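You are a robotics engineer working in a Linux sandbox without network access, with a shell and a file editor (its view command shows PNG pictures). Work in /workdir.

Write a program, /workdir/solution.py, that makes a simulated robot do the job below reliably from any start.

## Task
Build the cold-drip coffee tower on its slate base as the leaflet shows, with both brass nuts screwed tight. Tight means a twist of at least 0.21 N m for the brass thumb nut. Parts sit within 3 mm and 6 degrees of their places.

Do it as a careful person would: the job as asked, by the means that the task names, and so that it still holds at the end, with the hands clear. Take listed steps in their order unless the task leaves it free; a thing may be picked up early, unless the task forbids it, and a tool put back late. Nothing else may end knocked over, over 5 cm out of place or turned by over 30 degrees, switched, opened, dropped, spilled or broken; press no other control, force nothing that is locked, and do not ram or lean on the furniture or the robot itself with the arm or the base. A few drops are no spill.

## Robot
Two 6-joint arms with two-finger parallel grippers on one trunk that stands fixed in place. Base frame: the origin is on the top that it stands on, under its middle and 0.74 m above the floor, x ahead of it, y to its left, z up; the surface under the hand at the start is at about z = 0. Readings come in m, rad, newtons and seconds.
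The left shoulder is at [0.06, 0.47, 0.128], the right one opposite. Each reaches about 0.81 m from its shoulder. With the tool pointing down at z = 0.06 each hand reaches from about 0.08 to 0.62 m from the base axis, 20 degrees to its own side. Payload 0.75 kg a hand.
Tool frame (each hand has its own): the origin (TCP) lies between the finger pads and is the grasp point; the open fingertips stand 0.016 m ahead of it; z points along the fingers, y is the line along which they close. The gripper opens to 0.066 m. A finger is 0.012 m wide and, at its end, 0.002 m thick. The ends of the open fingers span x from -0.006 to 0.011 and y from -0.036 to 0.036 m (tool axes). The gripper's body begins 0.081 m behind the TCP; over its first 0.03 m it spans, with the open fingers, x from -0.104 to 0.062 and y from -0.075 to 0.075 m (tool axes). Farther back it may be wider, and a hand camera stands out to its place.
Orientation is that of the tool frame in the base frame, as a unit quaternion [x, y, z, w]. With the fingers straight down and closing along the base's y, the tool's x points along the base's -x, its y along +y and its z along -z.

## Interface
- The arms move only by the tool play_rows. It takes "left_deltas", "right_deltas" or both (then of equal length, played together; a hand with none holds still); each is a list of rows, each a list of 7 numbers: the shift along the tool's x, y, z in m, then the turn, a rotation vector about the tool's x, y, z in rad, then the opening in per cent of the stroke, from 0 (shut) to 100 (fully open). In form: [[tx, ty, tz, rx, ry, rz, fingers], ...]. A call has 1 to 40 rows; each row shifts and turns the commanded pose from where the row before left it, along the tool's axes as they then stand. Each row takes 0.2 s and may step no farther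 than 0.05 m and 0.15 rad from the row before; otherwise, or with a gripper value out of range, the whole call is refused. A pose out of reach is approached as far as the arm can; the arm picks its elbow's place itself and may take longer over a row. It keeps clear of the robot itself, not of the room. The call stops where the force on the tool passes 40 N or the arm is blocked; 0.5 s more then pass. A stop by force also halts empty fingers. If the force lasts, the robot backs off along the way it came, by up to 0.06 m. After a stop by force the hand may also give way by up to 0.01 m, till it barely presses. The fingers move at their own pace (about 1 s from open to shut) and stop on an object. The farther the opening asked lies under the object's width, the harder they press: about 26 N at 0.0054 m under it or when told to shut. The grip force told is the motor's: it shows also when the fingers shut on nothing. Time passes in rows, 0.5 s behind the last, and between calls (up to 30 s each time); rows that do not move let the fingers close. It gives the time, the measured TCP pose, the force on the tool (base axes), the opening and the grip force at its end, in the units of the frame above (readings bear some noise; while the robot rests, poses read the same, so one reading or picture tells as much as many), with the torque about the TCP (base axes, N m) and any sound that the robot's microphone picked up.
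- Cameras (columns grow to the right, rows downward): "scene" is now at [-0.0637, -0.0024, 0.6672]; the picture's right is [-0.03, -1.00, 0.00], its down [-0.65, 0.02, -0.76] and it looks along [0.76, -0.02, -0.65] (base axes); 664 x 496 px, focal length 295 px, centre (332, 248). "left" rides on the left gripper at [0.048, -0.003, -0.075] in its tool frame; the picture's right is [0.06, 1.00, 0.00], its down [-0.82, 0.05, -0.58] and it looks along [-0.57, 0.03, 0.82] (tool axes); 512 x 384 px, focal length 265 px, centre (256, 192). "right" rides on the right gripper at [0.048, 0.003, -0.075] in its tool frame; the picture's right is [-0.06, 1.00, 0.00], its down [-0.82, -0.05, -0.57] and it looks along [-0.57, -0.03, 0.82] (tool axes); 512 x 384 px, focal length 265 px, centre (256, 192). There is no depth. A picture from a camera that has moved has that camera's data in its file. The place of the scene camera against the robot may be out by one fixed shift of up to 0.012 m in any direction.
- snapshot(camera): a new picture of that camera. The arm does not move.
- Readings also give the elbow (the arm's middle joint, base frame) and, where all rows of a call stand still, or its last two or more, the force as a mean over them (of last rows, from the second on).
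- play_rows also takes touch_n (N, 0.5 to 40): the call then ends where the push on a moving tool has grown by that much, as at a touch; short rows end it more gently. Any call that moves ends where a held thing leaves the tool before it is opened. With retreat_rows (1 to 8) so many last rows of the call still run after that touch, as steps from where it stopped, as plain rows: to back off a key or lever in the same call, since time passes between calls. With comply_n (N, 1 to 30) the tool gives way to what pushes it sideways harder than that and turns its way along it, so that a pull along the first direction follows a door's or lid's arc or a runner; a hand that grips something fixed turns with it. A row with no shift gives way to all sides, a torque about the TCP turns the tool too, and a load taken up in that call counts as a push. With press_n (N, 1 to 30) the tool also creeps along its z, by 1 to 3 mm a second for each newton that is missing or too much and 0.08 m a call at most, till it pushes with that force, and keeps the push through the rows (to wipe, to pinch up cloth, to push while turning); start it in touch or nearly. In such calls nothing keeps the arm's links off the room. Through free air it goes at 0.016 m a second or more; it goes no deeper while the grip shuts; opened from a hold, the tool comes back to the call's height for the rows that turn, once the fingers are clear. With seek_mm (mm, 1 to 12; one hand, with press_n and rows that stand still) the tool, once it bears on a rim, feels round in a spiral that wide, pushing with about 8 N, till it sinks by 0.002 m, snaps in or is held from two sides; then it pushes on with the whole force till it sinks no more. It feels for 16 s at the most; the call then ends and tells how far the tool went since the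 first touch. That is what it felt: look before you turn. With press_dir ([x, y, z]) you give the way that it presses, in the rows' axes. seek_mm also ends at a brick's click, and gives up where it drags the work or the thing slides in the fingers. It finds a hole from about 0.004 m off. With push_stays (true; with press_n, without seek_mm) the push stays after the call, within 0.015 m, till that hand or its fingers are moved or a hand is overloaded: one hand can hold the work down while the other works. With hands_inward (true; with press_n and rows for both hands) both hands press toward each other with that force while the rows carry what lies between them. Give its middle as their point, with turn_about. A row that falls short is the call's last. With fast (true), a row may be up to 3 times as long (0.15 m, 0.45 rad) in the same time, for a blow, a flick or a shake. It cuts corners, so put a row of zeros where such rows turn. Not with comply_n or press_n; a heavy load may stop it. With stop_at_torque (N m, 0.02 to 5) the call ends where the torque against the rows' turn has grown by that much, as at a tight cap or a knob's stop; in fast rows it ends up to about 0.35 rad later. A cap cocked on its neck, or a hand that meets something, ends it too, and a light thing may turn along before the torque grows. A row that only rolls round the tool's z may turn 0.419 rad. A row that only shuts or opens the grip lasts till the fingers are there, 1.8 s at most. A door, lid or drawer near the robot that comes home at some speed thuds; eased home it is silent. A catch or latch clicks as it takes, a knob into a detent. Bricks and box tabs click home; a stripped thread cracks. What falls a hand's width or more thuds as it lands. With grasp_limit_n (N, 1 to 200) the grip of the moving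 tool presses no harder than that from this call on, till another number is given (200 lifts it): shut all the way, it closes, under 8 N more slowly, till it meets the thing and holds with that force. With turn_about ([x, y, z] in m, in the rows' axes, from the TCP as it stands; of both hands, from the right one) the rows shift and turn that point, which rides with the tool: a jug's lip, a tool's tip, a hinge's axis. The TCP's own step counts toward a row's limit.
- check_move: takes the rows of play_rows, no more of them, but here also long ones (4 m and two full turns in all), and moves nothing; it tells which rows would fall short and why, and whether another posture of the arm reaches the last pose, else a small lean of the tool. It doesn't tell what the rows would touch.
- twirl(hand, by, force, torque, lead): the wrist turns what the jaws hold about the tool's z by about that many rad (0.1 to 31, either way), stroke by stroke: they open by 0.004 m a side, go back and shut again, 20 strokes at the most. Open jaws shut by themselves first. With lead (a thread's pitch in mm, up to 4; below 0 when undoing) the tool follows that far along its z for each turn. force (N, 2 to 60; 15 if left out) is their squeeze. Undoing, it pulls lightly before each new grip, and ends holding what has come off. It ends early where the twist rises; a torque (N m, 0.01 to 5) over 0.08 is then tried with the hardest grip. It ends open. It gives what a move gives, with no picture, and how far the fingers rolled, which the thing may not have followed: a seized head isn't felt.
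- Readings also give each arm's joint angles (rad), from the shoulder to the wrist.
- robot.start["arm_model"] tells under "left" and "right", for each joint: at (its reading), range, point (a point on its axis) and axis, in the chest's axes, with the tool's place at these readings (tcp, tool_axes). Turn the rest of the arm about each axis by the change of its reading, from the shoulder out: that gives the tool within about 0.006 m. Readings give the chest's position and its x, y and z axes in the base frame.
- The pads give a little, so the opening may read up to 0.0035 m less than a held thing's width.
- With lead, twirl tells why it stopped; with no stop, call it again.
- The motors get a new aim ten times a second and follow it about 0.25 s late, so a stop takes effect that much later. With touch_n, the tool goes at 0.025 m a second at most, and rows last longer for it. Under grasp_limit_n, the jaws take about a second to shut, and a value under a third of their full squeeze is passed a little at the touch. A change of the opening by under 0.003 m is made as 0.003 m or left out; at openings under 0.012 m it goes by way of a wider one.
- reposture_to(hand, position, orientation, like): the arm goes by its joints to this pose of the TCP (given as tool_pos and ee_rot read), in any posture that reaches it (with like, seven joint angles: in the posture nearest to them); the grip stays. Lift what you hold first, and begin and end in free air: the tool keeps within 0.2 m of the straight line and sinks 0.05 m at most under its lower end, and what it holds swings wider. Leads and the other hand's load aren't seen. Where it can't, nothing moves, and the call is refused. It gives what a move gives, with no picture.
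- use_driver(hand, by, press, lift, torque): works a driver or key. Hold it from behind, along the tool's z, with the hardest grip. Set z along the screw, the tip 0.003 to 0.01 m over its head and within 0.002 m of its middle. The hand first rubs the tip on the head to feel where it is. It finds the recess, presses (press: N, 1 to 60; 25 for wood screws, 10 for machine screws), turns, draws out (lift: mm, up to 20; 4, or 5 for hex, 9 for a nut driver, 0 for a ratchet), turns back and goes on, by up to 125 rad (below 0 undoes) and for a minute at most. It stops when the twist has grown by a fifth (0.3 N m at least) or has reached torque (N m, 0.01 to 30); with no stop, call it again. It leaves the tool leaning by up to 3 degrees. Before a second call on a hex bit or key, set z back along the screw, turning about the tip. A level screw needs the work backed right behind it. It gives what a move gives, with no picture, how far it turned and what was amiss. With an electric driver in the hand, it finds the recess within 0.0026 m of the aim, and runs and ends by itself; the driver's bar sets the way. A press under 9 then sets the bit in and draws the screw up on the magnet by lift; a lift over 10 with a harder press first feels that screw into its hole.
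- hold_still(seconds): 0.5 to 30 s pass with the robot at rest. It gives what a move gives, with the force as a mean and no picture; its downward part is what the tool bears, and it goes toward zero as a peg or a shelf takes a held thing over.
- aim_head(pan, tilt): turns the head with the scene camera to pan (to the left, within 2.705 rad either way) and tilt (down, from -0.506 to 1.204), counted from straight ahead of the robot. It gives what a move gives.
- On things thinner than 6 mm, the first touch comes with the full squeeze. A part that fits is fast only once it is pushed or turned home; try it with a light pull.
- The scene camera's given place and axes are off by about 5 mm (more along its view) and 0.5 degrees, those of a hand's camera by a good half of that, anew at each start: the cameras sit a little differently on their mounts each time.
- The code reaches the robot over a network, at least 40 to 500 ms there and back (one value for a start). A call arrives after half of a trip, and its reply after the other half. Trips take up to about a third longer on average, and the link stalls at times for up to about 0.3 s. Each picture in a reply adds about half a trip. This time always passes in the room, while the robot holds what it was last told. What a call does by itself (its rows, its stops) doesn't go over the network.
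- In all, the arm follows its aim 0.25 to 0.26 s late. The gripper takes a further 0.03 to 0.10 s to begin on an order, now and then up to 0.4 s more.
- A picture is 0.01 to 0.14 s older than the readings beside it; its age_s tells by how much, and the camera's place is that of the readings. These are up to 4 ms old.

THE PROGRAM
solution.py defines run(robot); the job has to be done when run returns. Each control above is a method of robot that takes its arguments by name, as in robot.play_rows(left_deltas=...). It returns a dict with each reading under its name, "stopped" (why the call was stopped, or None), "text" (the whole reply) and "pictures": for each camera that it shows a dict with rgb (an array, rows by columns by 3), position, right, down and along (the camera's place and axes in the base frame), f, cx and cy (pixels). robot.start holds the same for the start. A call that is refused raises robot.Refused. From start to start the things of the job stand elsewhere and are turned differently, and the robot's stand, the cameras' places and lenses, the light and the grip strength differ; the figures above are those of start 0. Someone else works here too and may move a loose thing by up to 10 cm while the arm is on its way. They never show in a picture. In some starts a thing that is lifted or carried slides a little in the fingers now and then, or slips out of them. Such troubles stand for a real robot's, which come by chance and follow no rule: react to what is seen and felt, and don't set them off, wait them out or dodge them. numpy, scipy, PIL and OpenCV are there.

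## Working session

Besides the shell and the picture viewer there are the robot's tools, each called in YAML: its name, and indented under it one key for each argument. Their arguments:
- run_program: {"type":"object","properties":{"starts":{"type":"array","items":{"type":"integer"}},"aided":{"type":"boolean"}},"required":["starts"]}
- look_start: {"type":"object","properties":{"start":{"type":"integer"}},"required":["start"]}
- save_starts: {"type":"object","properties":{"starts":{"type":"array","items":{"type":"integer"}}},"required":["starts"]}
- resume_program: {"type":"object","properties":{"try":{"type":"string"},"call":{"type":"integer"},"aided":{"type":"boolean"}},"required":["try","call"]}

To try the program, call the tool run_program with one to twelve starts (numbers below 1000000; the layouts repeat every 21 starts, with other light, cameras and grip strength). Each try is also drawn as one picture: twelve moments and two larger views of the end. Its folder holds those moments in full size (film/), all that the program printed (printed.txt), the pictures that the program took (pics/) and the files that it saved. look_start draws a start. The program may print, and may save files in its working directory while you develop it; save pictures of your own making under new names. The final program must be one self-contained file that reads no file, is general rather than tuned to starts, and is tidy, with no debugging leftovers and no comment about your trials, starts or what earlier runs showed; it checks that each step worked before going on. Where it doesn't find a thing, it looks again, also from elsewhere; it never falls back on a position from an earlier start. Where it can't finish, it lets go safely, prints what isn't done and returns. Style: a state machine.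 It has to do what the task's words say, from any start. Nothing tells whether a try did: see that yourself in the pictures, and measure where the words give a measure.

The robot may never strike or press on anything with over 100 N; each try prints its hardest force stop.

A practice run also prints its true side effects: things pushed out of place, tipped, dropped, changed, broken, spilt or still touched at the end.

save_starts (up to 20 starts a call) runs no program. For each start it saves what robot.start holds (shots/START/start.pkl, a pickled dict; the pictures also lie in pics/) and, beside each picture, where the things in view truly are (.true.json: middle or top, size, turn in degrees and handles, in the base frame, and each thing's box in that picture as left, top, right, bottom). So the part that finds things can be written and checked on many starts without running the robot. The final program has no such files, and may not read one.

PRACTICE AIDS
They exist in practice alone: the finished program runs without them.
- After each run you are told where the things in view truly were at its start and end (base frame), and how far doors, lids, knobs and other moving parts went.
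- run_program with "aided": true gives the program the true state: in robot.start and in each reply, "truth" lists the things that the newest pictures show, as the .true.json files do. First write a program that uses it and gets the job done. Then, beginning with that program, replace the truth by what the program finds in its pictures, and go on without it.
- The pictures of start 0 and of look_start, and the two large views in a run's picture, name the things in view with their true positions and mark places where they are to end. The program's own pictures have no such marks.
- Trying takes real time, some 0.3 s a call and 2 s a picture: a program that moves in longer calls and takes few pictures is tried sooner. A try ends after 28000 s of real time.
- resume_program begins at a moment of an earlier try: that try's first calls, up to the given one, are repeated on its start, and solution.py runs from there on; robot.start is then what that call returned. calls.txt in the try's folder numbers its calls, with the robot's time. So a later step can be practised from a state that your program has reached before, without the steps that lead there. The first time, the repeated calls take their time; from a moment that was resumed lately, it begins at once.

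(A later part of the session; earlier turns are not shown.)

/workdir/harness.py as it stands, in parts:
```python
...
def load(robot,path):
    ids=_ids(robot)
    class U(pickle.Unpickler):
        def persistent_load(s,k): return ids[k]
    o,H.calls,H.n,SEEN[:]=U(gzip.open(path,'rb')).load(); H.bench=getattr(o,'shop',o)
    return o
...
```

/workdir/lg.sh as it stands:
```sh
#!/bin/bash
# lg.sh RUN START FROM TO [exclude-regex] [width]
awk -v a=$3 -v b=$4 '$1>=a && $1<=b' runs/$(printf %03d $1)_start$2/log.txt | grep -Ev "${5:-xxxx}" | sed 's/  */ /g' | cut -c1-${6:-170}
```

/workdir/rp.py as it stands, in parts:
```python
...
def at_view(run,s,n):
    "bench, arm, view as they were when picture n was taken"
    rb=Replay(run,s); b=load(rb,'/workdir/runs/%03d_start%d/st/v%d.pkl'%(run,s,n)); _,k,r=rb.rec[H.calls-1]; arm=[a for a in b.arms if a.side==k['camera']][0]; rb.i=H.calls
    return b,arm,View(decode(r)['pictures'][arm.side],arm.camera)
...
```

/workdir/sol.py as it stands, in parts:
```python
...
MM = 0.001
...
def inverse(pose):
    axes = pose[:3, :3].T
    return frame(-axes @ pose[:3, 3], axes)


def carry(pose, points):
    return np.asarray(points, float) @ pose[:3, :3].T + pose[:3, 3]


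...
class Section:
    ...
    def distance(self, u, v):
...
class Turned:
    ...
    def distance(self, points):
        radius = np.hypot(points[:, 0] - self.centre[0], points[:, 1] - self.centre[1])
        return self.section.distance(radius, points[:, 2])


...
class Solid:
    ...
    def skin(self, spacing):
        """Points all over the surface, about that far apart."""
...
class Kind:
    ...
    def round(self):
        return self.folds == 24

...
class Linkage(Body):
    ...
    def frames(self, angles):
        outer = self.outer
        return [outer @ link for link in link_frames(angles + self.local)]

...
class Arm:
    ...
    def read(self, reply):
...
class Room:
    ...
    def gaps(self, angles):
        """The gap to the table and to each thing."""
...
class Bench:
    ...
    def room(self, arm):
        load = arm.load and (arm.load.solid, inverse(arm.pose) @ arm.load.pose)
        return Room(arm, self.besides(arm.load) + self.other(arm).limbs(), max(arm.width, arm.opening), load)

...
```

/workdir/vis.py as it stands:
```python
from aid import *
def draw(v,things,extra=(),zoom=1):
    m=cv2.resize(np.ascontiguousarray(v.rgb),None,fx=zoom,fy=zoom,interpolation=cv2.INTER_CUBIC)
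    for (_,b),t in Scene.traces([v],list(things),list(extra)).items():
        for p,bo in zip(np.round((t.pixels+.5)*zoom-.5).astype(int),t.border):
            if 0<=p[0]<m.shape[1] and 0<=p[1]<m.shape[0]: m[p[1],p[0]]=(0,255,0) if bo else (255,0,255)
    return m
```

```bash
cd /workdir && ./lg.sh 34 23 160 172 "fit|nudge" 250; echo; ./lg.sh 34 23 500 562 "nudge|grasp|sup [0-9.]* len [0-9]*$" 200
```

```text
 161 LOSE base tilt 0.0 err [-0.6 0.3 0.2] ttilt 0
 162 LOWER miss [ 0.8 0.4 0.6 -1. -0.9 -1.4] z 22.5 F [-2.2 0. 5.1] lead [-0.5 10.2 7.5 -2.4 0.4 9. ]
 163 shove tip [ 449.5 -223.8 22.5] F [2.2 1.8 3.8] lead [ 0. 13.4 8.9]
 164 shove tip [ 449.5 -223.8 22.5] F [1.8 2.4 5.7] lead [ 0.2 17.8 13.1]
 165 shove tip [ 445.2 -224.8 23.1] F [14.6 6.9 4. ] lead [25.8 7.3 31.7]
 166 shove tip [ 434.3 -226.3 23.8] F [14.6 5.4 5.5] lead [40.1 16.3 29.2]
 167 shove tip [ 428.1 -226.2 24.9] F [16. 0.3 9. ] lead [59.2 24.3 26.6]
 168 shove tip [ 423.8 -225.6 25.5] F [15.1 -4.1 11.4] lead [82.9 28.7 27.1]
 169 shove tip [ 420.8 -224.6 25.6] F [16.8 -5. 13.5] lead [87.2 31.1 27.5]
 170 ! play_rows ['stopped in row 8 (right hand): the force on the tool passed its limit at 40 N (the readings are from after the stop); the commanded pose is now the measured one']
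 170 PRINT HAUL: the right arm fell short: stopped in row 8 (right hand): the force on the tool passed its limit at 40 N (the readings are from after the stop); the commanded pose is now the measured one
 170 ===== RECOVER post pic 40 t 606 cpu 199
 171 grip 75.9 -> 65.9 force 0.1
 172 grip 0.0 -> 0.0 force 26.4
 172 ===== SEARCH post pic 40 t 609 cpu 199

 500 LOWER miss [ 0.1 0.3 0.4 1.1 -1.2 -0.1] z 173.3 F [5.9 5.5 1.8] lead [-1.1 -8.5 6.6 2.7 -3.9 0.9]
 501 LOWER miss [-0.4 0.1 -1.5 1. -1. 0. ] z 165.3 F [6.6 4.5 0.7] lead [-0.5 -9.2 12.1 3.4 -6.8 -2.1]
 502 LOWER miss [-0.4 -0. -1.6 0.9 -1. 0.1] z 156.9 F [5. 4.6 2.1] lead [-0.1 -6. 11.4 3.1 -5.7 -3.9]
 503 LOWER miss [ 0.5 -0.1 0.9 0.9 -1.2 0.2] z 146.0 F [1.7 1.4 2.3] lead [-0.5 6. 9.2 1.7 -6.8 -6.5]
 504 LOWER miss [ 0.6 0.1 -0. 0.7 -1. 0.2] z 136.9 F [1.2 0.8 2.1] lead [-0.4 10. 5.4 0. -3.2 -5.4]
 505 LOWER miss [-0.3 0.4 1. 0.8 -0.6 -0.2] z 130.9 F [7.6 6. 1.4] lead [ -0.5 -10.5 4.3 2.8 -0.4 1.6]
 506 LOWER miss [ 0.2 -1.1 -1.1 0.3 -0.7 -0.2] z 128.0 F [6.3 6.3 1.5] lead [ -0.9 -10.2 10.3 -3.7 -5.2 3.5]
 507 LOWER miss [-2. -1.7 -5.1 -0.3 0.3 -0.3] z 127.0 F [ 4.2 1.3 11.1] lead [-0.3 16.7 11.9 -3.7 3.2 5.6]
 508 LOWER miss [-2.9 -3.2 -8.7 -1.3 1.3 -0.4] z 125.7 F [ 2.3 2.2 14.2] lead [ 0.9 23.6 14.4 -6.4 8.6 8.9]
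 510 grip 46.0 -> 45.7 force 0.1
 512 TRUTH MOVED wide tower shelf ([0.442, -0.163, 0.24], 0) -> [0.442, -0.162, 0.132] 0
 512 fit 107 sup 0.75 len 1190 | 0.79 base tilt 0.0 err [-0. 0.4 0.2] ttilt 0
 512 fit 107 sup 0.87 len 629 | 0.87 wide shelf tilt 0.6 err [-0.6 0.1 0.1] ttilt 0
 512 ===== PLAN wide shelf pic 107 t 1483 cpu 253
 512 ACCEPT wide shelf tilt 0.6 err [-0.6 0.1 0.1] ttilt 0 miss [ 0.4 -0.2 0.3] true miss [1. 0. 0.2]
 512 PRINT The wide shelf is in place.
 512 ===== PLAN beaker pic 107 t 1483 cpu 253
 512 ===== TAKE beaker pic 107 t 1483 cpu 254
 512 WAY beaker tilt 0.4 err [-0.3 0.6 0.9] ttilt 0 left 6.4 1.2 b 45 l 62 r0 q3 2.18 q4 1.03 q5 1.37 Seat
 513 PRINT TAKE: there is no free way for the left arm
 513 ===== RECOVER beaker pic 107 t 1493 cpu 255
 514 grip 75.9 -> 65.9 force 0.0
 516 grip 55.7 -> 55.8 force 0.1
 516 ===== PLAN beaker pic 107 t 1496 cpu 255
 516 ===== TAKE beaker pic 107 t 1496 cpu 255
 516 WAY beaker tilt 0.4 err [-0.3 0.6 0.9] ttilt 0 left 6.5 1.1 b-120 l 61 r0 q3 2.11 q4 -0.87 q5 1.42 Seat
 519 fit 108 sup 0.79 len 1232 | 0.90 base tilt 0.0 err [0.2 0.3 0.2] ttilt 0
 519 audit 108 beaker 0.48
 519 fit 108 sup 0.56 len 720 | 0.56 beaker tilt 0.7 err [0. 0. 0.2] ttilt 0
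 521 fit 109 sup 0.52 len 905 | 0.52 beaker tilt 0.7 err [-0. 0. 0.2] ttilt 0
 524 grip 0.0 -> 55.4 force 32.7
 526 fit 110 sup 0.82 len 1228 | 0.89 base tilt 0.0 err [0.1 0.2 0.2] ttilt 0
 526 ===== PUT beaker pic 110 t 1521 cpu 257
 526 PUTTING 4.7 b -40 l 60 r0 q3 0.72 q4 0.72 q5 0.60
 529 audit 111
 531 LOOKOUT -0.96 0.24
 533 fit 113 sup 0.76 len 2240 | 0.89 base tilt 0.0 err [-0.1 -0.4 0.2] ttilt 0
 539 LOWER miss [-0.5 0.6 -0.1 -3.1 -1.9 -1.3] z 136.4 F [ 5. -10.7 0.9] lead [-1. -5. -1.5 -0.8 3. 0.9]
 540 LOWER miss [-0.9 0.6 0.2 -3.2 -1.8 -1.4] z 131.1 F [ 4.1 -11.7 2.3] lead [-2.1 -6.9 -0.7 -2.6 3.5 0.9]
 541 LOWER miss [-0.5 -0.1 4.4 -3.5 -2. -1.6] z 121.9 F [ 3.6 -5.5 0.1] lead [ -2.2 -8. -10.1 -5.7 5.9 7.6]
 542 LOWER miss [-0.4 -0.4 -3.8 -3.5 -1.8 -1.9] z 122.7 F [ 2.4 -6.8 0.6] lead [ -0. -9.9 17.2 1.5 -17.6 -5.8]
 543 LOWER miss [-0. 0.1 -3.9 -3.5 -1.9 -1.8] z 117.9 F [ 4.1 -9. 1.5] lead [ 3.4 -6.9 15.2 -0.3 -13.9 -3.8]
 544 LOWER miss [ 1.2 1.5 -1.4 -3.3 -2.2 -1.4] z 110.3 F [ 2.4 -6.1 1.1] lead [ 3.2 -7. 7.1 4.7 -2.3 -1.6]
 545 LOWER miss [-1.1 0.7 -1.3 -3.4 -1.7 -1.4] z 105.2 F [ 5.3 -13.5 2. ] lead [ 1. -9.4 7.1 -1.5 -0.2 -2.7]
 546 LOWER miss [-1.7 1.3 -6.1 -3. -1.3 -1.5] z 105.1 F [ 4.6 -13.5 3.7] lead [-0.8 -9.5 17.9 -5.6 -6.2 -1.9]
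 548 grip 66.0 -> 65.5 force 0.1
 550 TRUTH MOVED glass brewing beaker ([0.441, -0.162, 0.161], 4) -> [0.441, -0.164, 0.128] 0
 550 fit 114 sup 0.72 len 661 | 0.72 beaker tilt 1.1 err [ 0.4 -0.5 -0.4] ttilt 0
 550 ===== PLAN beaker pic 114 t 1583 cpu 259
 550 ACCEPT beaker tilt 1.1 err [ 0.4 -0.5 -0.4] ttilt 0 miss [ 0.2 -1.7 -0.3] true miss [ 0. -2. 0.]
 550 PRINT The beaker is in place.
 550 ===== PLAN sieve pic 114 t 1583 cpu 259
 550 ===== TAKE sieve pic 114 t 1583 cpu 260
 550 WAY sieve tilt 0.4 err [-0.1 0.1 -0.1] ttilt 0 left 6.7 1.1 b 32 l 61 r0 q3 1.33 q4 1.22 q5 1.24 Seat
 553 LOSE stopper tilt 1.6 err [-0.2 1. -0.2] ttilt 0
 553 audit 115 globe 0.65 dripper 0.59 sieve 0.60 stopper 0.23 spreader 0.52
 553 PRINT TAKE: the stopper is not where it was
 553 ===== RECOVER sieve pic 115 t 1594 cpu 260
 555 grip 75.5 -> 65.5 force 0.0
 557 grip 65.8 -> 65.9 force 0.1
 557 ===== SEARCH sieve pic 115 t 1600 cpu 260
 561 fit 117 sup 0.73 len 2286 | 0.83 base tilt 0.0 err [ 0. -0.9 0.2] ttilt 0
```

```bash
cd /workdir && ./lg.sh 34 27 180 200 "nudge|grasp|sup [0-9.]* len [0-9]*$" 200; echo; ./lg.sh 34 27 672 700 "nudge|sup [0-9.]* len [0-9]*$" 200; echo;  ./lg.sh 34 28 190 210 "nudge|grasp|sup [0-9.]* len [0-9]*$" 200
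```

```text
 181 grip 59.1 -> 58.4 force 0.0
 183 TRUTH MOVED amber glass carafe ([0.468, 0.02, 0.064], 0) -> [0.467, 0.02, 0.053] 2
 183 fit 46 sup 0.78 len 2463 | 0.91 base tilt 0.0 err [ 0.3 -0.7 0.2] ttilt 0
 183 fit 46 sup 0.75 len 508 | 0.75 carafe tilt 2.0 err [ 0.6 -0.6 -0.2] ttilt 2
 183 ===== PLAN carafe pic 46 t 538 cpu 151
 183 ACCEPT carafe tilt 2.0 err [ 0.6 -0.6 -0.2] ttilt 2 miss [0.4 0.1 0.7] true miss [0. 0. 0.8]
 183 PRINT The carafe is in place.
 183 ===== PLAN funnel pic 46 t 538 cpu 151
 183 ===== TAKE funnel pic 46 t 538 cpu 151
 183 WAY funnel tilt 4.6 err [ 0.5 -0.4 0.9] ttilt 0 left 7.1 2.9 b -68 l 58 r0 q3 0.66 q4 -0.96 q5 0.74 Seat
 187 fit 47 sup 0.85 len 1147 | 0.93 base tilt 0.0 err [ 0.2 -0.8 0.2] ttilt 0
 187 audit 47 funnel 0.44
 187 fit 47 sup 0.71 len 510 | 0.71 funnel tilt 0.6 err [ 1.3 -3.2 0.2] ttilt 0
 189 fit 48 sup 0.64 len 657 | 0.64 funnel tilt 0.7 err [ 1.4 -3.2 0.2] ttilt 0
 190 PRINT TAKE: a straight move leaves the arm's reach
 190 ===== RECOVER funnel pic 48 t 564 cpu 152
 191 grip 75.5 -> 65.5 force 0.0
 193 grip 43.9 -> 44.1 force 0.0
 193 ===== PLAN funnel pic 48 t 570 cpu 152
 193 ===== TAKE funnel pic 48 t 570 cpu 170
 193 WAY funnel tilt 0.7 err [ 1.4 -3.2 0.2] ttilt 0 left 8.4 4.2 b -56 l 56 r0 q3 0.82 q4 -0.83 q5 0.51 Seat
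 195 fit 49 sup 0.84 len 1287 | 0.90 base tilt 0.0 err [ 0.2 -0.8 0.2] ttilt 0
 195 audit 49 funnel 0.47
 195 fit 49 sup 0.66 len 524 | 0.66 funnel tilt 0.4 err [ 1.4 -2.7 -0.2] ttilt 0
 197 fit 50 sup 0.65 len 655 | 0.65 funnel tilt 0.2 err [ 1.4 -2.9 -0.2] ttilt 0

 672 grip 39.8 -> 40.3 force 0.1
 674 fit 119 sup 0.67 len 236 | 0.67 nut tilt 0.0 err [ 0.4 -0.8 -0.4] ttilt 0
 674 ACCEPT nut tilt 0.0 err [ 0.4 -0.8 -0.4] ttilt 0 miss [-0.1 0.1 -7.4] true miss [ 0.3 -0.8 0.4]
 674 PRINT The nut is in place.
 674 ===== PLAN nut pic 119 t 1918 cpu 217
 674 ===== TAKE nut pic 119 t 1918 cpu 220
 674 WAY nut tilt 10.1 err [ 0.2 -0.7 0.5] ttilt 0 left 4.4 1.5 b 118 l 32 r1 q3 1.92 q4 0.28 q5 1.42 Seat
 676 audit 120 nut 0.64
 676 fit 120 sup 0.58 len 209 | 0.58 nut tilt 7.7 err [-0.5 -0.1 -0.5] ttilt 0
 678 fit 121 sup 0.62 len 263 | 0.62 nut tilt 5.6 err [-0.5 0. -0.8] ttilt 0
 682 grip 0.0 -> 26.9 force 33.0
 684 fit 122 sup 0.63 len 293 | 0.63 nut tilt 3.6 err [-0.9 -0.7 0.4] ttilt 0 grasp [-0.1 -0.3 -1.5 0.2 2.5 0.1]
 684 fit 122 sup 0.69 len 347 | 0.69 nut tilt 5.5 err [-1.1 -0.2 1.4] ttilt 0 grasp [ 0.1 -0.4 -0.6 -0. -0.9 0. ]
 684 fit 122 sup 0.69 len 350 | 0.69 nut tilt 5.1 err [-1.1 -0.3 1.6] ttilt 0 grasp [ 0.1 -0.1 -0.1 -0. -0.4 -0. ]
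 684 ===== PUT nut pic 122 t 1939 cpu 220
 684 PUTTING 5.0 b -36 l 39 r1 q3 0.60 q4 0.25 q5 1.21
 686 fit 123 sup 0.71 len 284 | 0.71 nut tilt 1.7 err [-0.3 -0.5 0.6] ttilt 2 grasp [-1.9 -0.4 -0.1 0. 4.2 0. ]
 686 fit 123 sup 0.75 len 311 | 0.75 nut tilt 8.9 err [ 0.2 -0.9 0.3] ttilt 2 grasp [ 0. 0. -0.5 0.1 1. 0. ]
 686 fit 123 sup 0.75 len 316 | 0.75 nut tilt 9.5 err [ 0.3 -1. 0.3] ttilt 2 grasp [-0. 0. -0. 0. 0.6 0. ]
 686 fit 123 sup 0.79 len 1009 | 0.84 base tilt 0.0 err [-0.3 -0.5 0.2] ttilt 0
 686 audit 123
 686 PRINT PUT: a straight move leaves the arm's reach
 686 ===== RECOVER nut pic 123 t 1948 cpu 221
 687 grip 0.0 -> 26.9 force 33.0
 689 grip 55.8 -> 55.6 force 0.1
 689 ===== PUT nut pic 123 t 1952 cpu 221
 689 ===== SET_DOWN nut pic 123 t 1952 cpu 221
 689 PUTTING 0.6 b 45 l 37 r1 q3 1.77 q4 0.74 q5 1.18
 691 fit 124 sup 0.66 len 270 | 0.66 nut tilt 1.5 err [-0.6 -0.1 1.7] ttilt 2 grasp [-3.3 -0.2 0.8 0. 2.6 0. ]
 691 fit 124 sup 0.72 len 262 | 0.72 nut tilt 1.2 err [-0.5 -0.2 0.4] ttilt 2 grasp [-0.2 0.3 0.1 0. -1.4 -0. ]
 691 fit 124 sup 0.68 len 256 | 0.68 nut tilt 1.3 err [-0.5 -0.1 0.3] ttilt 2 grasp [-0. 0. 0.1 0.3 -0.1 0.1]
 691 fit 124 sup 0.71 len 1763 | 0.85 base tilt 0.0 err [-0.3 -0.5 0.2] ttilt 0
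 691 audit 124
 692 LOOKOUT None None
 693 fit 125 sup 0.67 len 272 | 0.67 nut tilt 1.9 err [-0.4 -1. 2.2] ttilt 2 grasp [-3.5 -0. 1.1 -0.1 0.9 -0. ]
 693 fit 125 sup 0.70 len 299 | 0.70 nut tilt 9.1 err [ 0. -0.5 1.4] ttilt 2 grasp [ 0.8 0.2 -1.9 0. 1.3 -0. ]
 693 fit 125 sup 0.71 len 318 | 0.71 nut tilt 10.0 err [ 0. -0.5 1.9] ttilt 2 grasp [ 0.1 0.1 -0.5 0.2 0.9 0. ]
 698 LOWER miss [ 0.8 -1.1 0.8 1.1 -0.1 0.7] z 14.3 F [ 1.3 -0.9 0.9] lead [ 0.4 11.9 1.9 -0.7 -1.5 2.3]
 699 LOWER miss [ 0.7 0.1 -1.3 1.5 -0.1 1.2] z 11.4 F [0. 1.2 1.6] lead [ 3.3 13.7 7.5 2. -7.2 -7.1]
 700 LOWER miss [-0.7 0.1 -5.7 1.5 0.5 1.7] z 10.8 F [-2.6 -1.3 13. ] lead [ 6.7 17.8 12. -8.2 -18.8 -7.7]

 190 LOWER miss [-1.2 2.2 -6.4 0.6 -0. -1.2] z 21.0 F [ 6.7 -3.9 6.6] lead [-3.2 20. 2.4 18.3 5.8 4. ]
 192 grip 59.0 -> 58.9 force 0.1
 194 TRUTH MOVED amber glass carafe ([0.445, -0.042, 0.063], 1) -> [0.446, -0.041, 0.052] 0
 194 fit 52 sup 0.74 len 2637 | 0.86 base tilt 0.0 err [-0.1 0.4 0.2] ttilt 0
 194 fit 52 sup 0.69 len 517 | 0.69 carafe tilt 0.1 err [-0.5 -0.3 -0.4] ttilt 0
 194 ===== PLAN carafe pic 52 t 604 cpu 185
 194 ACCEPT carafe tilt 0.1 err [-0.5 -0.3 -0.4] ttilt 0 miss [ 0.5 -0.7 -0.5] true miss [ 1. 0. -0.2]
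 194 PRINT The carafe is in place.
 194 ===== PLAN funnel pic 52 t 604 cpu 185
 194 ===== TAKE funnel pic 52 t 604 cpu 192
 194 WAY funnel tilt 2.4 err [3.3 1.4 0.5] ttilt 0 left 8.9 4.9 b -56 l 58 r0 q3 0.56 q4 -0.87 q5 0.55 Seat
 198 audit 53 funnel 0.33
 198 fit 53 sup 0.67 len 516 | 0.67 funnel tilt 0.6 err [ 0.8 -2.2 0.5] ttilt 0
 200 fit 54 sup 0.64 len 659 | 0.64 funnel tilt 0.3 err [ 0.8 -2.3 0.5] ttilt 0
 201 PRINT TAKE: a straight move leaves the arm's reach
 201 ===== RECOVER funnel pic 54 t 636 cpu 192
 202 grip 75.8 -> 65.8 force 0.1
 205 grip 44.6 -> 44.5 force 0.0
 205 ===== PLAN funnel pic 54 t 643 cpu 192
 205 ===== TAKE funnel pic 54 t 643 cpu 193
 205 WAY funnel tilt 0.3 err [ 0.8 -2.3 0.5] ttilt 0 left 7.5 3.4 b -26 l 56 r0 q3 0.64 q4 0.39 q5 0.42 Seat
 207 audit 55 funnel 0.49
 207 fit 55 sup 0.69 len 528 | 0.69 funnel tilt 0.5 err [ 1.7 -1.6 0.7] ttilt 0
 209 fit 56 sup 0.60 len 665 | 0.60 funnel tilt 0.4 err [ 1.7 -1.5 0.8] ttilt 0
 210 ! play_rows ['the left upper arm leant on something, up to 5 N']
```

```bash
cd /workdir && grep -h '  ! ' runs/03[1-4]_*/log.txt | sed 's/^ *[0-9]* *//; s/[0-9.]\+/N/g' | cut -c1-200 | sort | uniq -c | sort -rn | head -20; grep -H 'leant' runs/0*/log.txt | cut -c1-160 | head -40
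```

```text
   3635 ! play_rows ['stops so far: N']
    131 ! play_rows ['stopped in row N (right hand): the torque grew by the amount asked; the commanded pose is now the measured one']
     52 ! play_rows ['stops so far: N', 'stopped in row N (right hand): the torque grew by the amount asked; the commanded pose is now the measured one']
     34 ! play_rows ['stopped in row N (left hand): the torque grew by the amount asked; the commanded pose is now the measured one']
     25 ! play_rows ['stops so far: N', 'stopped in row N (left hand): the torque grew by the amount asked; the commanded pose is now the measured one']
     16 ! play_rows ['stops so far: N', 'stopped in row N (left hand): the arm was blocked (hand on something outside); the commanded pose is now the measured one']
      3 ! play_rows ['stops so far: N', 'stopped in row N (right hand): the arm was blocked (hand on something outside); the commanded pose is now the measured one']
      2 ! play_rows ['the left upper arm leant on something, up to N N']
      2 ! play_rows ['stopped in row N (right hand): the held thing left the tool; the commanded pose is now the measured one']
      2 ! play_rows ['stopped in row N (right hand): the force on the tool passed its limit at N N (the readings are from after the stop); the commanded pose is now the measured one']
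      2 ! play_rows ['stopped in row N (left hand): the held thing left the tool; the commanded pose is now the measured one']
      1 ! play_rows ['stops so far: N', 'stopped in row N (left hand): the held thing left the tool; the commanded pose is now the measured one']
      1 ! play_rows ['heard: thud, thud', 'stopped in row N (right hand): the held thing left the tool; the commanded pose is now the measured one']
      1 ! play_rows ['heard: thud']
      1 ! play_rows ["left hand out of reach, approached as far as the arm can: row N (row N: the arm can't take that pose from this posture; short by N m and N rad)", 'stops so far: N']
runs/034_start28/log.txt: 210   ! play_rows ['the left upper arm leant on something, up to 5 N']
runs/034_start28/log.txt: 212   ! play_rows ['the left upper arm leant on something, up to 7 N']
```

```bash
cd /workdir && ./lg.sh 34 28 205 222 "grasp|sup [0-9.]* len [0-9]*$" 200; cat src/15_kinematics*; ls runs/034_start28 runs/034_start28/film; python3 - <<'E'
import pickle,numpy as np
st,rec=pickle.load(open('runs/034_start28/rec.pkl','rb'))
for i in range(206,215):
    r=rec[i][2]
    if 'left_joint angles' in r: print(i+1,np.round(r['left_joint angles'],3),r['left_elbow'],r['left_tool_pos'])
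E
```

```text
 205 grip 44.6 -> 44.5 force 0.0
 205 ===== PLAN funnel pic 54 t 643 cpu 192
 205 ===== TAKE funnel pic 54 t 643 cpu 193
 205 WAY funnel tilt 0.3 err [ 0.8 -2.3 0.5] ttilt 0 left 7.5 3.4 b -26 l 56 r0 q3 0.64 q4 0.39 q5 0.42 Seat
 207 audit 55 funnel 0.49
 207 fit 55 sup 0.69 len 528 | 0.69 funnel tilt 0.5 err [ 1.7 -1.6 0.7] ttilt 0
 209 fit 56 sup 0.60 len 665 | 0.60 funnel tilt 0.4 err [ 1.7 -1.5 0.8] ttilt 0
 210 ! play_rows ['the left upper arm leant on something, up to 5 N']
 211 nudge miss [-0.6 -0.9 0.2 -0.3 -0.2 -0.2] z 41.1 F [-0.4 1.3 -2. ] lead [-2.8 -9.4 0.9 1. -1.7 -1.8]
 212 ! play_rows ['the left upper arm leant on something, up to 7 N']
 213 nudge miss [-1.1 -0.3 -0.5 -0.1 -0.1 0.1] z 34.2 F [-6.8 6.5 -0.7] lead [-2.7 -2.1 1.6 0. 2. -1.2]
 214 nudge miss [ 0.1 0.7 0. -0.2 -0.2 0.2] z 33.6 F [ 2.3 -2.1 -2.3] lead [-1.6 -6.7 0.3 1.7 1.7 -3. ]
 215 grip 0.0 -> 49.9 force 23.2
 217 ===== PUT funnel pic 57 t 670 cpu 193
 217 PUTTING 2.7 b -94 l 56 r0 q3 1.22 q4 -1.18 q5 0.87
 219 TRUTH MOVED coffee tower leaflet ([0.223, 0.055, 0.133], 0) -> [0.217, 0.056, 0.133] 0
 219 fit 58 sup 0.78 len 2402 | 0.82 base tilt 0.0 err [-0.2 0.2 0.2] ttilt 0
 219 audit 58 narrow shelf 0.75
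 221 LOOKOUT 0.55 0.22
 222 fit 59 sup 0.72 len 2444 | 0.88 base tilt 0.0 err [-0.3 0.2 0.2] ttilt 0
# ---------------------------------------------------------------- arm kinematics (in the shoulder's frame)

SHOULDERS = {"left": np.array([0.06, 0.47, 0.128]), "right": np.array([0.06, -0.47, 0.128])}
JOINT_SIGNS = {"left": np.array([-1, 1, 1, -1, 1, -1]), "right": np.ones(6)}
UPPER_ARM = np.array([0.05955, 0, 0.3])
FOREARM = 0.3
HAND_LENGTH = 0.1997
FULL_OPEN, EMPTY = 66 * MM, 3 * MM
LEVERS = np.array([0.55, 0.55, 0.42, 0.2, 0.22, 0.12])  # about how far each joint moves the hand per radian
# Narrower than the true ranges: the elbow and the wrist are kept from stretching straight.
JOINT_LOW = np.array([-1.75, -1.3, 0.42, -2.9, 0.22, -3.0])
JOINT_HIGH = np.array([1.75, 1.19, 2.85, 2.9, 2.16, 3.0])
JOINT_RESERVE = np.array([0.1, 0.03, 0.1, 0.12, 0.035, 0.05])  # how far a move may go beyond what is planned


def stride(a, b):
    return norm((a - b) * LEVERS)


def link_frames(q):
    """The frames that turn with the six joints; the last one lies at the tool's point."""
    waist = rot_z(q[0])
    upper = waist @ rot_y(q[1])
    fore = upper @ rot_y(q[2])
    elbow = upper @ UPPER_ARM
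    wrist = elbow + fore[:, 2] * FOREARM
    rolled = fore @ rot_z(q[3])
    bent = rolled @ rot_y(q[4])
    return [frame(axes=waist), frame(axes=upper), frame(elbow, fore), frame(wrist, rolled), frame(wrist, bent),
            frame(wrist + bent[:, 2] * HAND_LENGTH, bent @ rot_z(q[5]))]


def joint_twists(frames):
    """Columns of [shift of the origin, turn] for one radian of each joint."""
    axes = np.array([link[:3, axis] for link, axis in zip(frames, (2, 1, 1, 2, 1, 2))])
    return np.hstack([np.cross([link[:3, 3] for link in frames], axes), axes]).T


def jacobian(frames, point):
    """Columns of [shift of a point on the tool, turn] for one radian of each joint."""
    twists = joint_twists(frames)
    return np.vstack([twists[:3] + np.cross(twists[3:].T, point).T, twists[3:]])


def joint_angles(pose):
    """The angles that give a tool pose with the elbow up, or None beyond the arm's length."""
    wrist = pose[:3, 3] - pose[:3, 2] * HAND_LENGTH
    upper, kink = norm(UPPER_ARM), np.arctan2(UPPER_ARM[0], UPPER_ARM[2])
    cosine = (wrist @ wrist - upper ** 2 - FOREARM ** 2) / (2 * upper * FOREARM)
    if abs(cosine) > 1:
        return None
    bend, waist = np.arccos(cosine), heading(wrist)
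    shoulder = (np.arctan2(np.hypot(*wrist[:2]), wrist[2]) - kink
                - np.arctan2(FOREARM * np.sin(bend), upper + FOREARM * cosine))
    rest = (rot_z(waist) @ rot_y(shoulder + bend + kink)).T @ pose[:3, :3]
    return np.array([waist, shoulder, bend + kink, heading(rest[:, 2]),
                     np.arccos(np.clip(rest[2, 2], -1, 1)), np.arctan2(rest[2, 1], -rest[2, 0])])


runs/034_start28:
calls.txt
film
film.png
log.txt
o
pics
printed.txt
rec.pkl
solution.py
st

runs/034_start28/film:
00_0s.png
01_55s.png
02_145s.png
03_294s.png
04_465s.png
05_736s.png
06_1068s.png
07_1322s.png
08_1627s.png
09_2113s.png
10_2609s.png
11_3179s.png
208 [ 0.707  0.963  0.     0.904 -0.559  0.347  0.733] [0.273, 0.288, 0.25] [0.6389, 0.0234, 0.0535]
210 [ 0.695  1.051  0.     0.771 -0.483  0.384  0.661] [0.2829, 0.2839, 0.226] [0.6534, 0.0207, 0.0411]
211 [ 0.7    1.051  0.     0.77  -0.482  0.393  0.654] [0.282, 0.283, 0.226] [0.6511, 0.0185, 0.0408]
212 [ 0.693  1.136  0.     0.614 -0.389  0.445  0.552] [0.289, 0.28, 0.2] [0.6624, 0.0128, 0.0353]
213 [ 0.693  1.14   0.     0.616 -0.393  0.44   0.555] [0.2889, 0.2799, 0.1991] [0.6619, 0.0121, 0.0342]
214 [ 0.696  1.14   0.     0.616 -0.393  0.443  0.555] [0.2879, 0.2789, 0.1991] [0.6607, 0.0111, 0.0336]
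215 [ 0.698  1.14   0.     0.609 -0.391  0.454  0.553] [0.2879, 0.2789, 0.1991] [0.6602, 0.0104, 0.0351]
```

```bash
cd /workdir && cat src/25_things*; python3 - <<'E'
import cv2
a=cv2.imread('runs/034_start28/film/05_736s.png'); print(a.shape)
E
```

```text
# ---------------------------------------------------------------- the hand and the things (mm)

def finger(side):
    """One finger in the tool's frame with the jaws shut."""
    near_tip, far_tip, outer_tip = (8.3, 0, 15.8), (-1.5, 0, 15.9), (8.3, 1.55, 15.8)
    far_inner, near_outer = (-18.2, 4.67, -30), (15.3, 18, -20)
    corners = [near_tip, far_tip, outer_tip, (-1.5, 1.55, 15.9), far_inner, near_outer, (-14.4, 18, -20),
               (19, 5, -38), (19, 24, -38), (-26.9, 7, -55), (-26.9, 24, -55), (19, 7, -55), (19, 24, -55)]
    lines = [(near_tip, far_tip), (far_tip, far_inner), (outer_tip, near_outer)]
    flip = np.array([1, side, 1])
    return Solid([Block(corners * flip, lines * flip), box(*(((-22, 7, -75), (25, 25, -36)) * flip))], halo=1.2 * MM)


def shelf(boss, middle, ends):
    cap, neck = np.linspace(-np.pi / 2, np.pi / 2, 17), np.arcsin(16 / boss)
    bulge = np.linspace(neck, np.pi - neck, 19)
    half = np.vstack([np.column_stack([POST_X + 16 * np.cos(cap), 16 * np.sin(cap)]),
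                      np.column_stack([np.cos(bulge), np.sin(bulge)]) * boss])
    holes = [Turned([(r, 0.3), (r, 9.7)], (x, 0)) for x, r in ((0, middle), (-POST_X, ends), (POST_X, ends))]
    return Solid([Slab(np.vstack([half, -half]), 0.3, 9.7)], holes)


def ring_seat(x, y, outer, top):
    return Turned([(outer - 4, 8), (outer, 8), (outer, top), (outer - 4, top), (outer - 4, 8)], (x, y))


def turned(*profile):
    return Solid([Turned(profile)])


FINGERS = {side: finger(side) for side in (1, -1)}
GRIPPER = Solid([box((-25, -72, -100), (25, 72, -71)), box((-26, -26, -222), (26, 26, -100)),
                 box((-104, -23, -134), (-26, 23, -90)), box((38, -13, -92), (62, 13, -72))])

FOREARM_HULL = Solid([box((-42, -42, -40), (42, 42, 330))])

POST_X, BASE_TOP = 65.0, 26.3
BASE = Solid([Slab(rectangle(94.8, 59.7), 1.7, BASE_TOP), box((-75, -40, 0), (75, 40, 2))],
             [Turned([(28.7, 21), (28.7, BASE_TOP)])]
             + [Slab(rectangle(7.4, 7.4, (x, 0)), 6, BASE_TOP) for x in (-POST_X, POST_X)])
FRAME_BOARD = Solid([Slab(rectangle(139.6, 129.5), 0, 7.8)]
                    + [box((x - half, y - 4, 7.8), (x + half, y + 4, 15.6))
                       for half, x, y in ((72.5, 52, 42), (72.5, 52, -42), (40, -81, -5), (40, -81, -65))])
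GLASS_BOARD = Solid([Slab(rectangle(139.6, 129.5), 0, 8)]
                    + [ring_seat(*seat) for seat in
                       ((-98, -5, 22, 28), (0, -5, 25.1, 40.8), (98, -5, 16.9, 37), (0, 85, 28.7, 40.7),
                        (98, 85, 14.1, 21.2), (-98, -90, 21.3, 16), (98, -90, 22, 14.6))])
LEAFLET = Solid([Block([(x, y, z) for x in (-210, 210) for y, z in ((-97, 4), (-93, 0), (50, 261), (46, 265))],
                       [((-210, y, z), (210, y, z)) for y, z in ((46, 265), (-97, 4))]
                       + [((x, 46, 265), (x, -97, 4)) for x in (-210, 210)]),
                 Slab(rectangle(210, 93, (0, 4)), 0, 2),
                 Block([(x, y, z) for x in (-140, 140) for y, z in ((-90, 2), (85, 2), (50, 250))])])

POST = Solid([Slab(rectangle(6.9, 6.9), -18, 0), Slab(rectangle(9.95, 9.95), 0, 99.8),
              Turned([(7.4, 99.8), (7.4, 179.8), (3.6, 179.8), (3.6, 202), (2, 204)])])
WIDE_SHELF = shelf(33, 25.2, 8.6)
NARROW_SHELF = shelf(23, 13.2, 5)
CARAFE = turned((25.9, 0), (28, 2), (28, 41), (25.6, 48.5), (21.6, 55), (21.6, 62.7), (19.7, 62.7), (19.7, 4))
FUNNEL = turned((8, 0), (17, 12), (17, 15.3), (26.1, 15.3), (26.1, 29.6), (23.2, 29.6), (1.8, 8))
BEAKER = turned((20, 0), (23.5, 5.5), (23.5, 33), (28.8, 33), (28.8, 45.5), (21.7, 45.5), (21.7, 4))
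SIEVE = turned((16.8, 0), (20.2, 5.1), (20.2, 30.7), (24.8, 30.7), (24.8, 39.7), (17.8, 39.7), (17.8, 4))
SPREADER = turned((14.4, 0), (16.5, 2.7), (16.5, 7.5), (22.1, 7.5), (22.1, 10), (7.4, 11.3), (7.4, 24))
NUT = turned((4.5, 13), (4.5, 0), (9, 0), (9, 6), (14, 6), (14, 15), (13.3, 18))
DRIPPER = turned((1.8, 0), (3.3, 10.5), (9.3, 12.6), (12.1, 18), (12.1, 28.3), (17.7, 28.3), (17.7, 43.9),
                 (10.8, 43.9), (10.8, 30))
GLOBE = turned((7.3, 0), (9, 2.1), (9, 11.8), (20.3, 14.9), (27.3, 25.2), (28, 34.2), (28, 43.1), (26.7, 51.8),
               (20.4, 63), (20.4, 68), (17.9, 68), (2.2, 15))
STOPPER = turned((15, 0), (17.5, 3), (17.5, 7), (21.9, 7), (21.9, 10), (7.4, 11.7), (7.4, 24.3))


(400, 640, 3)
```

View /workdir/runs/034_start28/film.png

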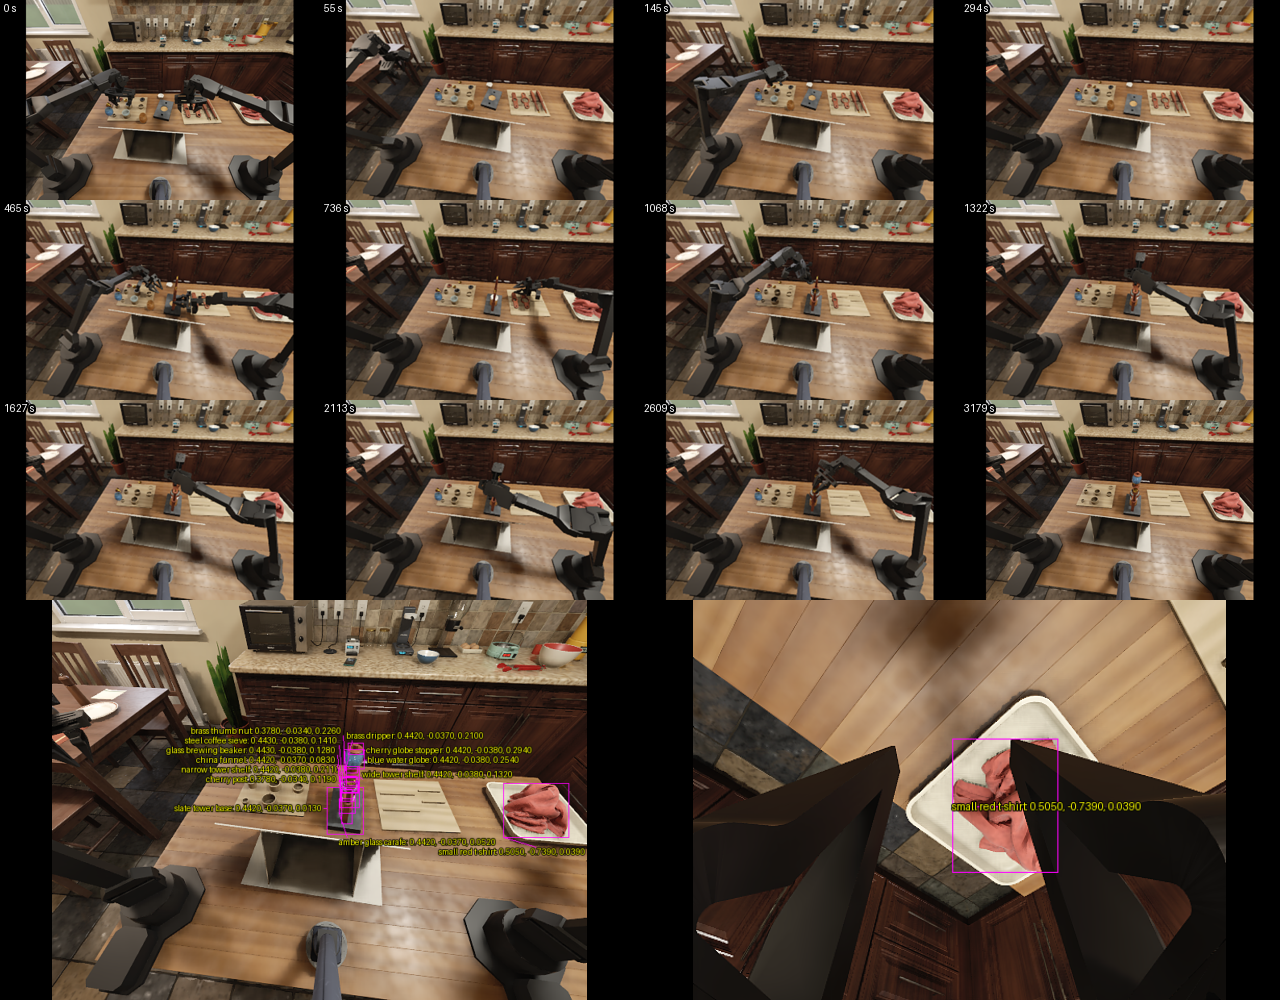

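```bash
cd /workdir && export OMP_NUM_THREADS=1; cat rp.py | head -40; cat > u1.py <<'E'
from rp import *
b,arm,view=at_view(34,28,56)
st,rec=pickle.load(open('runs/034_start28/rec.pkl','rb'))
arm=b.arms[0]; print(arm.side)
leaf=[t for t in b.things if t.kind.name=='leaflet'][0]; print(leaf.centre*1e3)
pts=carry(leaf.pose,leaf.solid.skin(3*MM))
for i in (206,208,210,211,212,214,216):
    r=rec[i-1][2]
    if 'left_joint angles' not in r: continue
    arm.read(r); fr=arm.joints.frames(arm.angles)
    loc=carry(inverse(fr[1]),pts)
    m=(loc[:,0]>-.03)&(loc[:,0]<.08)&(loc[:,2]<.325)
    k=np.abs(loc[m][:,1]).argmin()
    print(i,'gaps',b.room(arm).gaps(arm.angles).min()*1e3, 'elbow',leaf.solid.distance(carry(inverse(leaf.pose),fr[2][:3,3][None]))*1e3,'nearest in upper frame',loc[m][k]*1e3)
E
python3 u1.py
```

```text
# replay robot: feeds recorded replies to changed code
import os,sys; sys.path.insert(0,'/workdir'); os.makedirs('/tmp/rp',exist_ok=True)
from harness import *
from vis import draw
import glob
def record(run,s):
    d='/workdir/runs/%03d_start%d/'%(run,s); st,rec=pickle.load(open(d+'rec.pkl','rb')); P=iter(sorted(glob.glob(d+'pics/*.png'),key=lambda f:int(os.path.basename(f).split('_')[0]))[3:])
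    for _,_,r in rec:
        for c,p in r['pictures'].items():
            f=next(P); assert c in f
            if p['rgb'] is None: p['rgb']=f
    return st,rec
def at_view(run,s,n):
    "bench, arm, view as they were when picture n was taken"
    rb=Replay(run,s); b=load(rb,'/workdir/runs/%03d_start%d/st/v%d.pkl'%(run,s,n)); _,k,r=rb.rec[H.calls-1]; arm=[a for a in b.arms if a.side==k['camera']][0]; rb.i=H.calls
    return b,arm,View(decode(r)['pictures'][arm.side],arm.camera)
def decode(r): return {**r,'pictures':{c:{**p,'rgb':cv2.imread(p['rgb'])[...,::-1] if isinstance(p['rgb'],str) else cv2.imdecode(p['rgb'],1)} for c,p in r['pictures'].items()}}
class Replay:
    class Refused(Exception): pass
    def __init__(s,run,start,at=0): s.start,s.rec=record(run,start); s.i=at
    def snapshot(s,camera):
        while s.rec[s.i][0]!='snapshot' or s.rec[s.i][1]['camera']!=camera: s.i+=1
        s.i+=1; return decode(s.rec[s.i-1][2])
    def play_rows(s,**k):
        j=s.i
        while j<len(s.rec) and s.rec[j][0]!='snapshot': j+=1
        j-=1
        while s.rec[j][0]=='snapshot': j-=1
        return s.rec[j][2]
    aim_head=hold_still=play_rows
def surveyed(run,s):
    SEEN.clear(); H.calls=H.n=0; cwd=os.getcwd(); os.chdir('/tmp/rp')
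    b=Bench(Spy(Replay(run,s))); H.bench=b; watch(); v=b.survey(); os.chdir(cwd); return b,v
left
[216.   58.8 132.5]
206 gaps 14.158594543302046 elbow [78.5] nearest in upper frame [ 78.7 -59.2 241. ]
208 gaps 13.164228861114019 elbow [75.5] nearest in upper frame [ 79.3 -49.4 241.2]
210 gaps 2.500000176951289 elbow [71.9] nearest in upper frame [ 77.9 -45.4 245.2]
211 gaps 5.396758206188679 elbow [71.1] nearest in upper frame [ 78.  -44.1 245.4]
212 gaps 4.750000312924385 elbow [65.] nearest in upper frame [ 79.1 -39.  250.4]
214 gaps 7.259472220783169 elbow [64.3] nearest in upper frame [ 78.8 -38.1 250.7]
216 gaps 10.728600760876422 elbow [67.] nearest in upper frame [ 78.8 -39.7 248.1]
```

```bash
cd /workdir && export OMP_NUM_THREADS=1; cat >> u1.py <<'E'
    for x in (0,20,35,50):
        print('   x',x,'%.1f'%(cdist(np.linspace((x,0,120),(x,0,290),6)*MM,loc).min()*1e3),end='')
    print([ (x,round(np.abs(loc[(np.abs(loc[:,0]-x*MM)<.003)&(loc[:,2]<.325)][:,1]).min(initial=1)*1e3)) for x in (-20,0,20,40,60,80,100)])
E
python3 u1.py; cat mock.py
```

```text
left
[216.   58.8 132.5]
206 gaps 14.158594543302046 elbow [78.5] nearest in upper frame [ 78.7 -59.2 241. ]
   x 0 86.3   x 20 75.6   x 35 70.1   x 50 65.9[(-20, 1000), (0, 1000), (20, 1000), (40, 1000), (60, 64), (80, 58), (100, 51)]
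208 gaps 13.164228861114019 elbow [75.5] nearest in upper frame [ 79.3 -49.4 241.2]
   x 0 70.9   x 20 65.0   x 35 60.8   x 50 56.7[(-20, 1000), (0, 1000), (20, 68), (40, 61), (60, 54), (80, 48), (100, 42)]
210 gaps 2.500000176951289 elbow [71.9] nearest in upper frame [ 77.9 -45.4 245.2]
   x 0 66.7   x 20 60.9   x 35 56.7   x 50 52.5[(-20, 1000), (0, 70), (20, 63), (40, 56), (60, 50), (80, 44), (100, 38)]
211 gaps 5.396758206188679 elbow [71.1] nearest in upper frame [ 78.  -44.1 245.4]
   x 0 65.6   x 20 59.8   x 35 55.5   x 50 51.3[(-20, 1000), (0, 68), (20, 62), (40, 55), (60, 49), (80, 43), (100, 37)]
212 gaps 4.750000312924385 elbow [65.] nearest in upper frame [ 79.1 -39.  250.4]
   x 0 60.7   x 20 54.9   x 35 50.5   x 50 46.1[(-20, 69), (0, 63), (20, 57), (40, 51), (60, 44), (80, 38), (100, 32)]
214 gaps 7.259472220783169 elbow [64.3] nearest in upper frame [ 78.8 -38.1 250.7]
   x 0 59.8   x 20 54.0   x 35 49.5   x 50 45.1[(-20, 68), (0, 62), (20, 56), (40, 50), (60, 43), (80, 37), (100, 31)]
216 gaps 10.728600760876422 elbow [67.] nearest in upper frame [ 78.8 -39.7 248.1]
   x 0 61.6   x 20 55.7   x 35 51.4   x 50 47.0[(-20, 70), (0, 64), (20, 58), (40, 52), (60, 45), (80, 39), (100, 33)]
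# logic dry run with mocked perception: python3 mock.py "[layouts]" [verbose]
import sys,time,traceback
import sol
from aid import *
np.set_printoptions(precision=2,suppress=True,linewidth=200)
V='v' in sys.argv
class Dry:
    class Refused(Exception): pass
    def __init__(s,st):
        s.start=st; s.r={k:v for k,v in st.items() if k!='pictures'}; s.r['text']=''; s.rows=s.calls=0; s.turned=0
        s.q={h:np.delete(s.r[h+'_joint angles'],2)*JOINT_SIGNS[h] for h in SHOULDERS}
    def play_rows(s,**k):
        s.calls+=1
        for i,h in enumerate(SHOULDERS):
            arm=s.job.shop.arms[i]
            for row in k.get(h+'_deltas',[]):
                assert norm(row[:3])<=.05 and norm(row[3:6])<=.15 and 0<=row[6]<=100; s.rows+=1
                s.q[h]=joint_angles(link_frames(s.q[h])[-1]@frame(row[:3],turn(row[3:6]))); s.r[h+'_gripper_width']=max(row[6]*.00066,getattr(arm,'w',0)*(row[6]==0))
                if 'stop_at_torque' in k: s.turned+=norm(row[3:6])
            s.r[h+'_force']=[0,0,10]; s.r[h+'_wrist_torque']=[0,0,.17+.28*(s.turned>37 and 'stop_at_torque' in k)]
            s.r[h+'_joint angles']=np.insert(s.q[h]*JOINT_SIGNS[h],2,0); s.r[h+'_tool_pos']=link_frames(s.q[h])[-1][:3,3]+SHOULDERS[h]
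        return {**s.r,'pictures':{},'stopped':'torque' if s.turned>38 and 'stop_at_torque' in k else None}
class T: support=.8; length=500
def out(*a): print(*a,end='\n' if V else ' ',flush=True)
def mock(s):
    def survey(b):
        b.things=[b.scene.add(Thing(KINDS[n],p),spread(1,1)) for n,p in pickle.load(open(f'worlds/{s}.pkl','rb'))]; b.base=b.things[1]
        for a in b.arms: b.park(a)
        if 'site' not in sys.argv: b.base.local=pickle.load(open('worlds/site%d.pkl'%s,'rb')); b.robot.job.sited=True
    Bench.survey=survey
Bench.spot=Bench.audit=lambda *a:None
Bench.fit=lambda b,view,bodies,**k:{x:T for x in bodies}
Arm.view=lambda a:None
Arm.lead=lambda s,a,c:np.random.randn(6)*.001
Workshop.slipped=lambda s,arm,v:arm.load.pose
def shut(arm,thing,hold): arm.w=hold.width-.0008; arm.grip(0)
Workshop.shut=staticmethod(shut)
def lower(arm,goal,height,sink): arm.glide(goal,3*MM); return 0
Workshop.lower=staticmethod(lower)
def tow(pose,pts):
    pts=np.array(pts)*(1,1,0); end=np.sign(carry(inverse(pose),pts[0])[0]); axle=carry(pose,-end*PIVOT); c=[]
    for p in pts: c.append(frame(p,rot_z(heading(end*(p-axle))))@frame(-end*SOCKET)); axle=carry(c[-1],-end*PIVOT)
    return c
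def recover_base(b):
    for a in b.arms: b.park(a)
    b.base.local=nudged(tow(b.base.pose,b.course)[-1],np.random.randn(6)*spread((3,3,0),(0,0,1.5))); b.lost.remove(b.base); b.things.append(b.base); out('leg')
Bench.recover_base=recover_base
def wrap_(cls,name,after=None,before=None):
    f=getattr(cls,name)
    def g(s,*a,**k):
        if before: before(s,*a,**k)
        r=f(s,*a,**k)
        if after: after(s,r,*a,**k)
        return r
    setattr(cls,name,g)
def bt(j):
    w=j.way; out('%s%s:%s%.1f'%(w.part.kind.name[:3],'' if isinstance(w.place,Seat) else '>REST',w.taking.arm.side[0],w.cost),*([desc(w.taking),w.place.centre] if V else []))
wrap_(Job,'take',before=bt); wrap_(Workshop,'drag',before=lambda s,v,c:setattr(s,'course',c))
if 'look' in sys.argv: Workshop.UNWATCHED=0; wrap_(Bench,'post_lookout',lambda s,r,a,p:out('[%s]'%(r and '%.1f %.1f %d'%(unit(r.camera.pose[:3,3]-p)@a.pose[:3,1],unit(r.camera.pose[:3,3]-p)[2],1e3*s.room(r).gaps(r.angles).min()))))
if V: wrap_(Workshop,'put',before=lambda s,p,v:out('     put',desc(v)))
wrap_(Spanner,'screw_home',before=lambda s:setattr(s.shop.robot,'turned',0))
_bs=sol.best_stroke
def bs(*a):
    r=_bs(*a)
    if a[0][0].robot.job.sited: out('(%s%d)'%(r[1] and r[1].arm.side[0],r[0]/DEG))
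    return r
sol.best_stroke=bs
sol.print=lambda m:'in place.' in m or out('<'+m[:70]+'>')
if __name__=='__main__':
  for s in eval(sys.argv[1]):
    mock(s); rb=Dry(pickle.load(open(f'shots/{s}/start.pkl','rb'))); rb.job=j=Job(rb); t=time.time(); out(s)
    try: j.run()
    except Exception: traceback.print_exc()
    print('base',j.shop.base.pose[:2,3],round(j.shop.base.yaw/DEG),'sim %ds cpu %ds'%(rb.rows*.2+rb.calls*.8,time.time()-t),flush=True)
```

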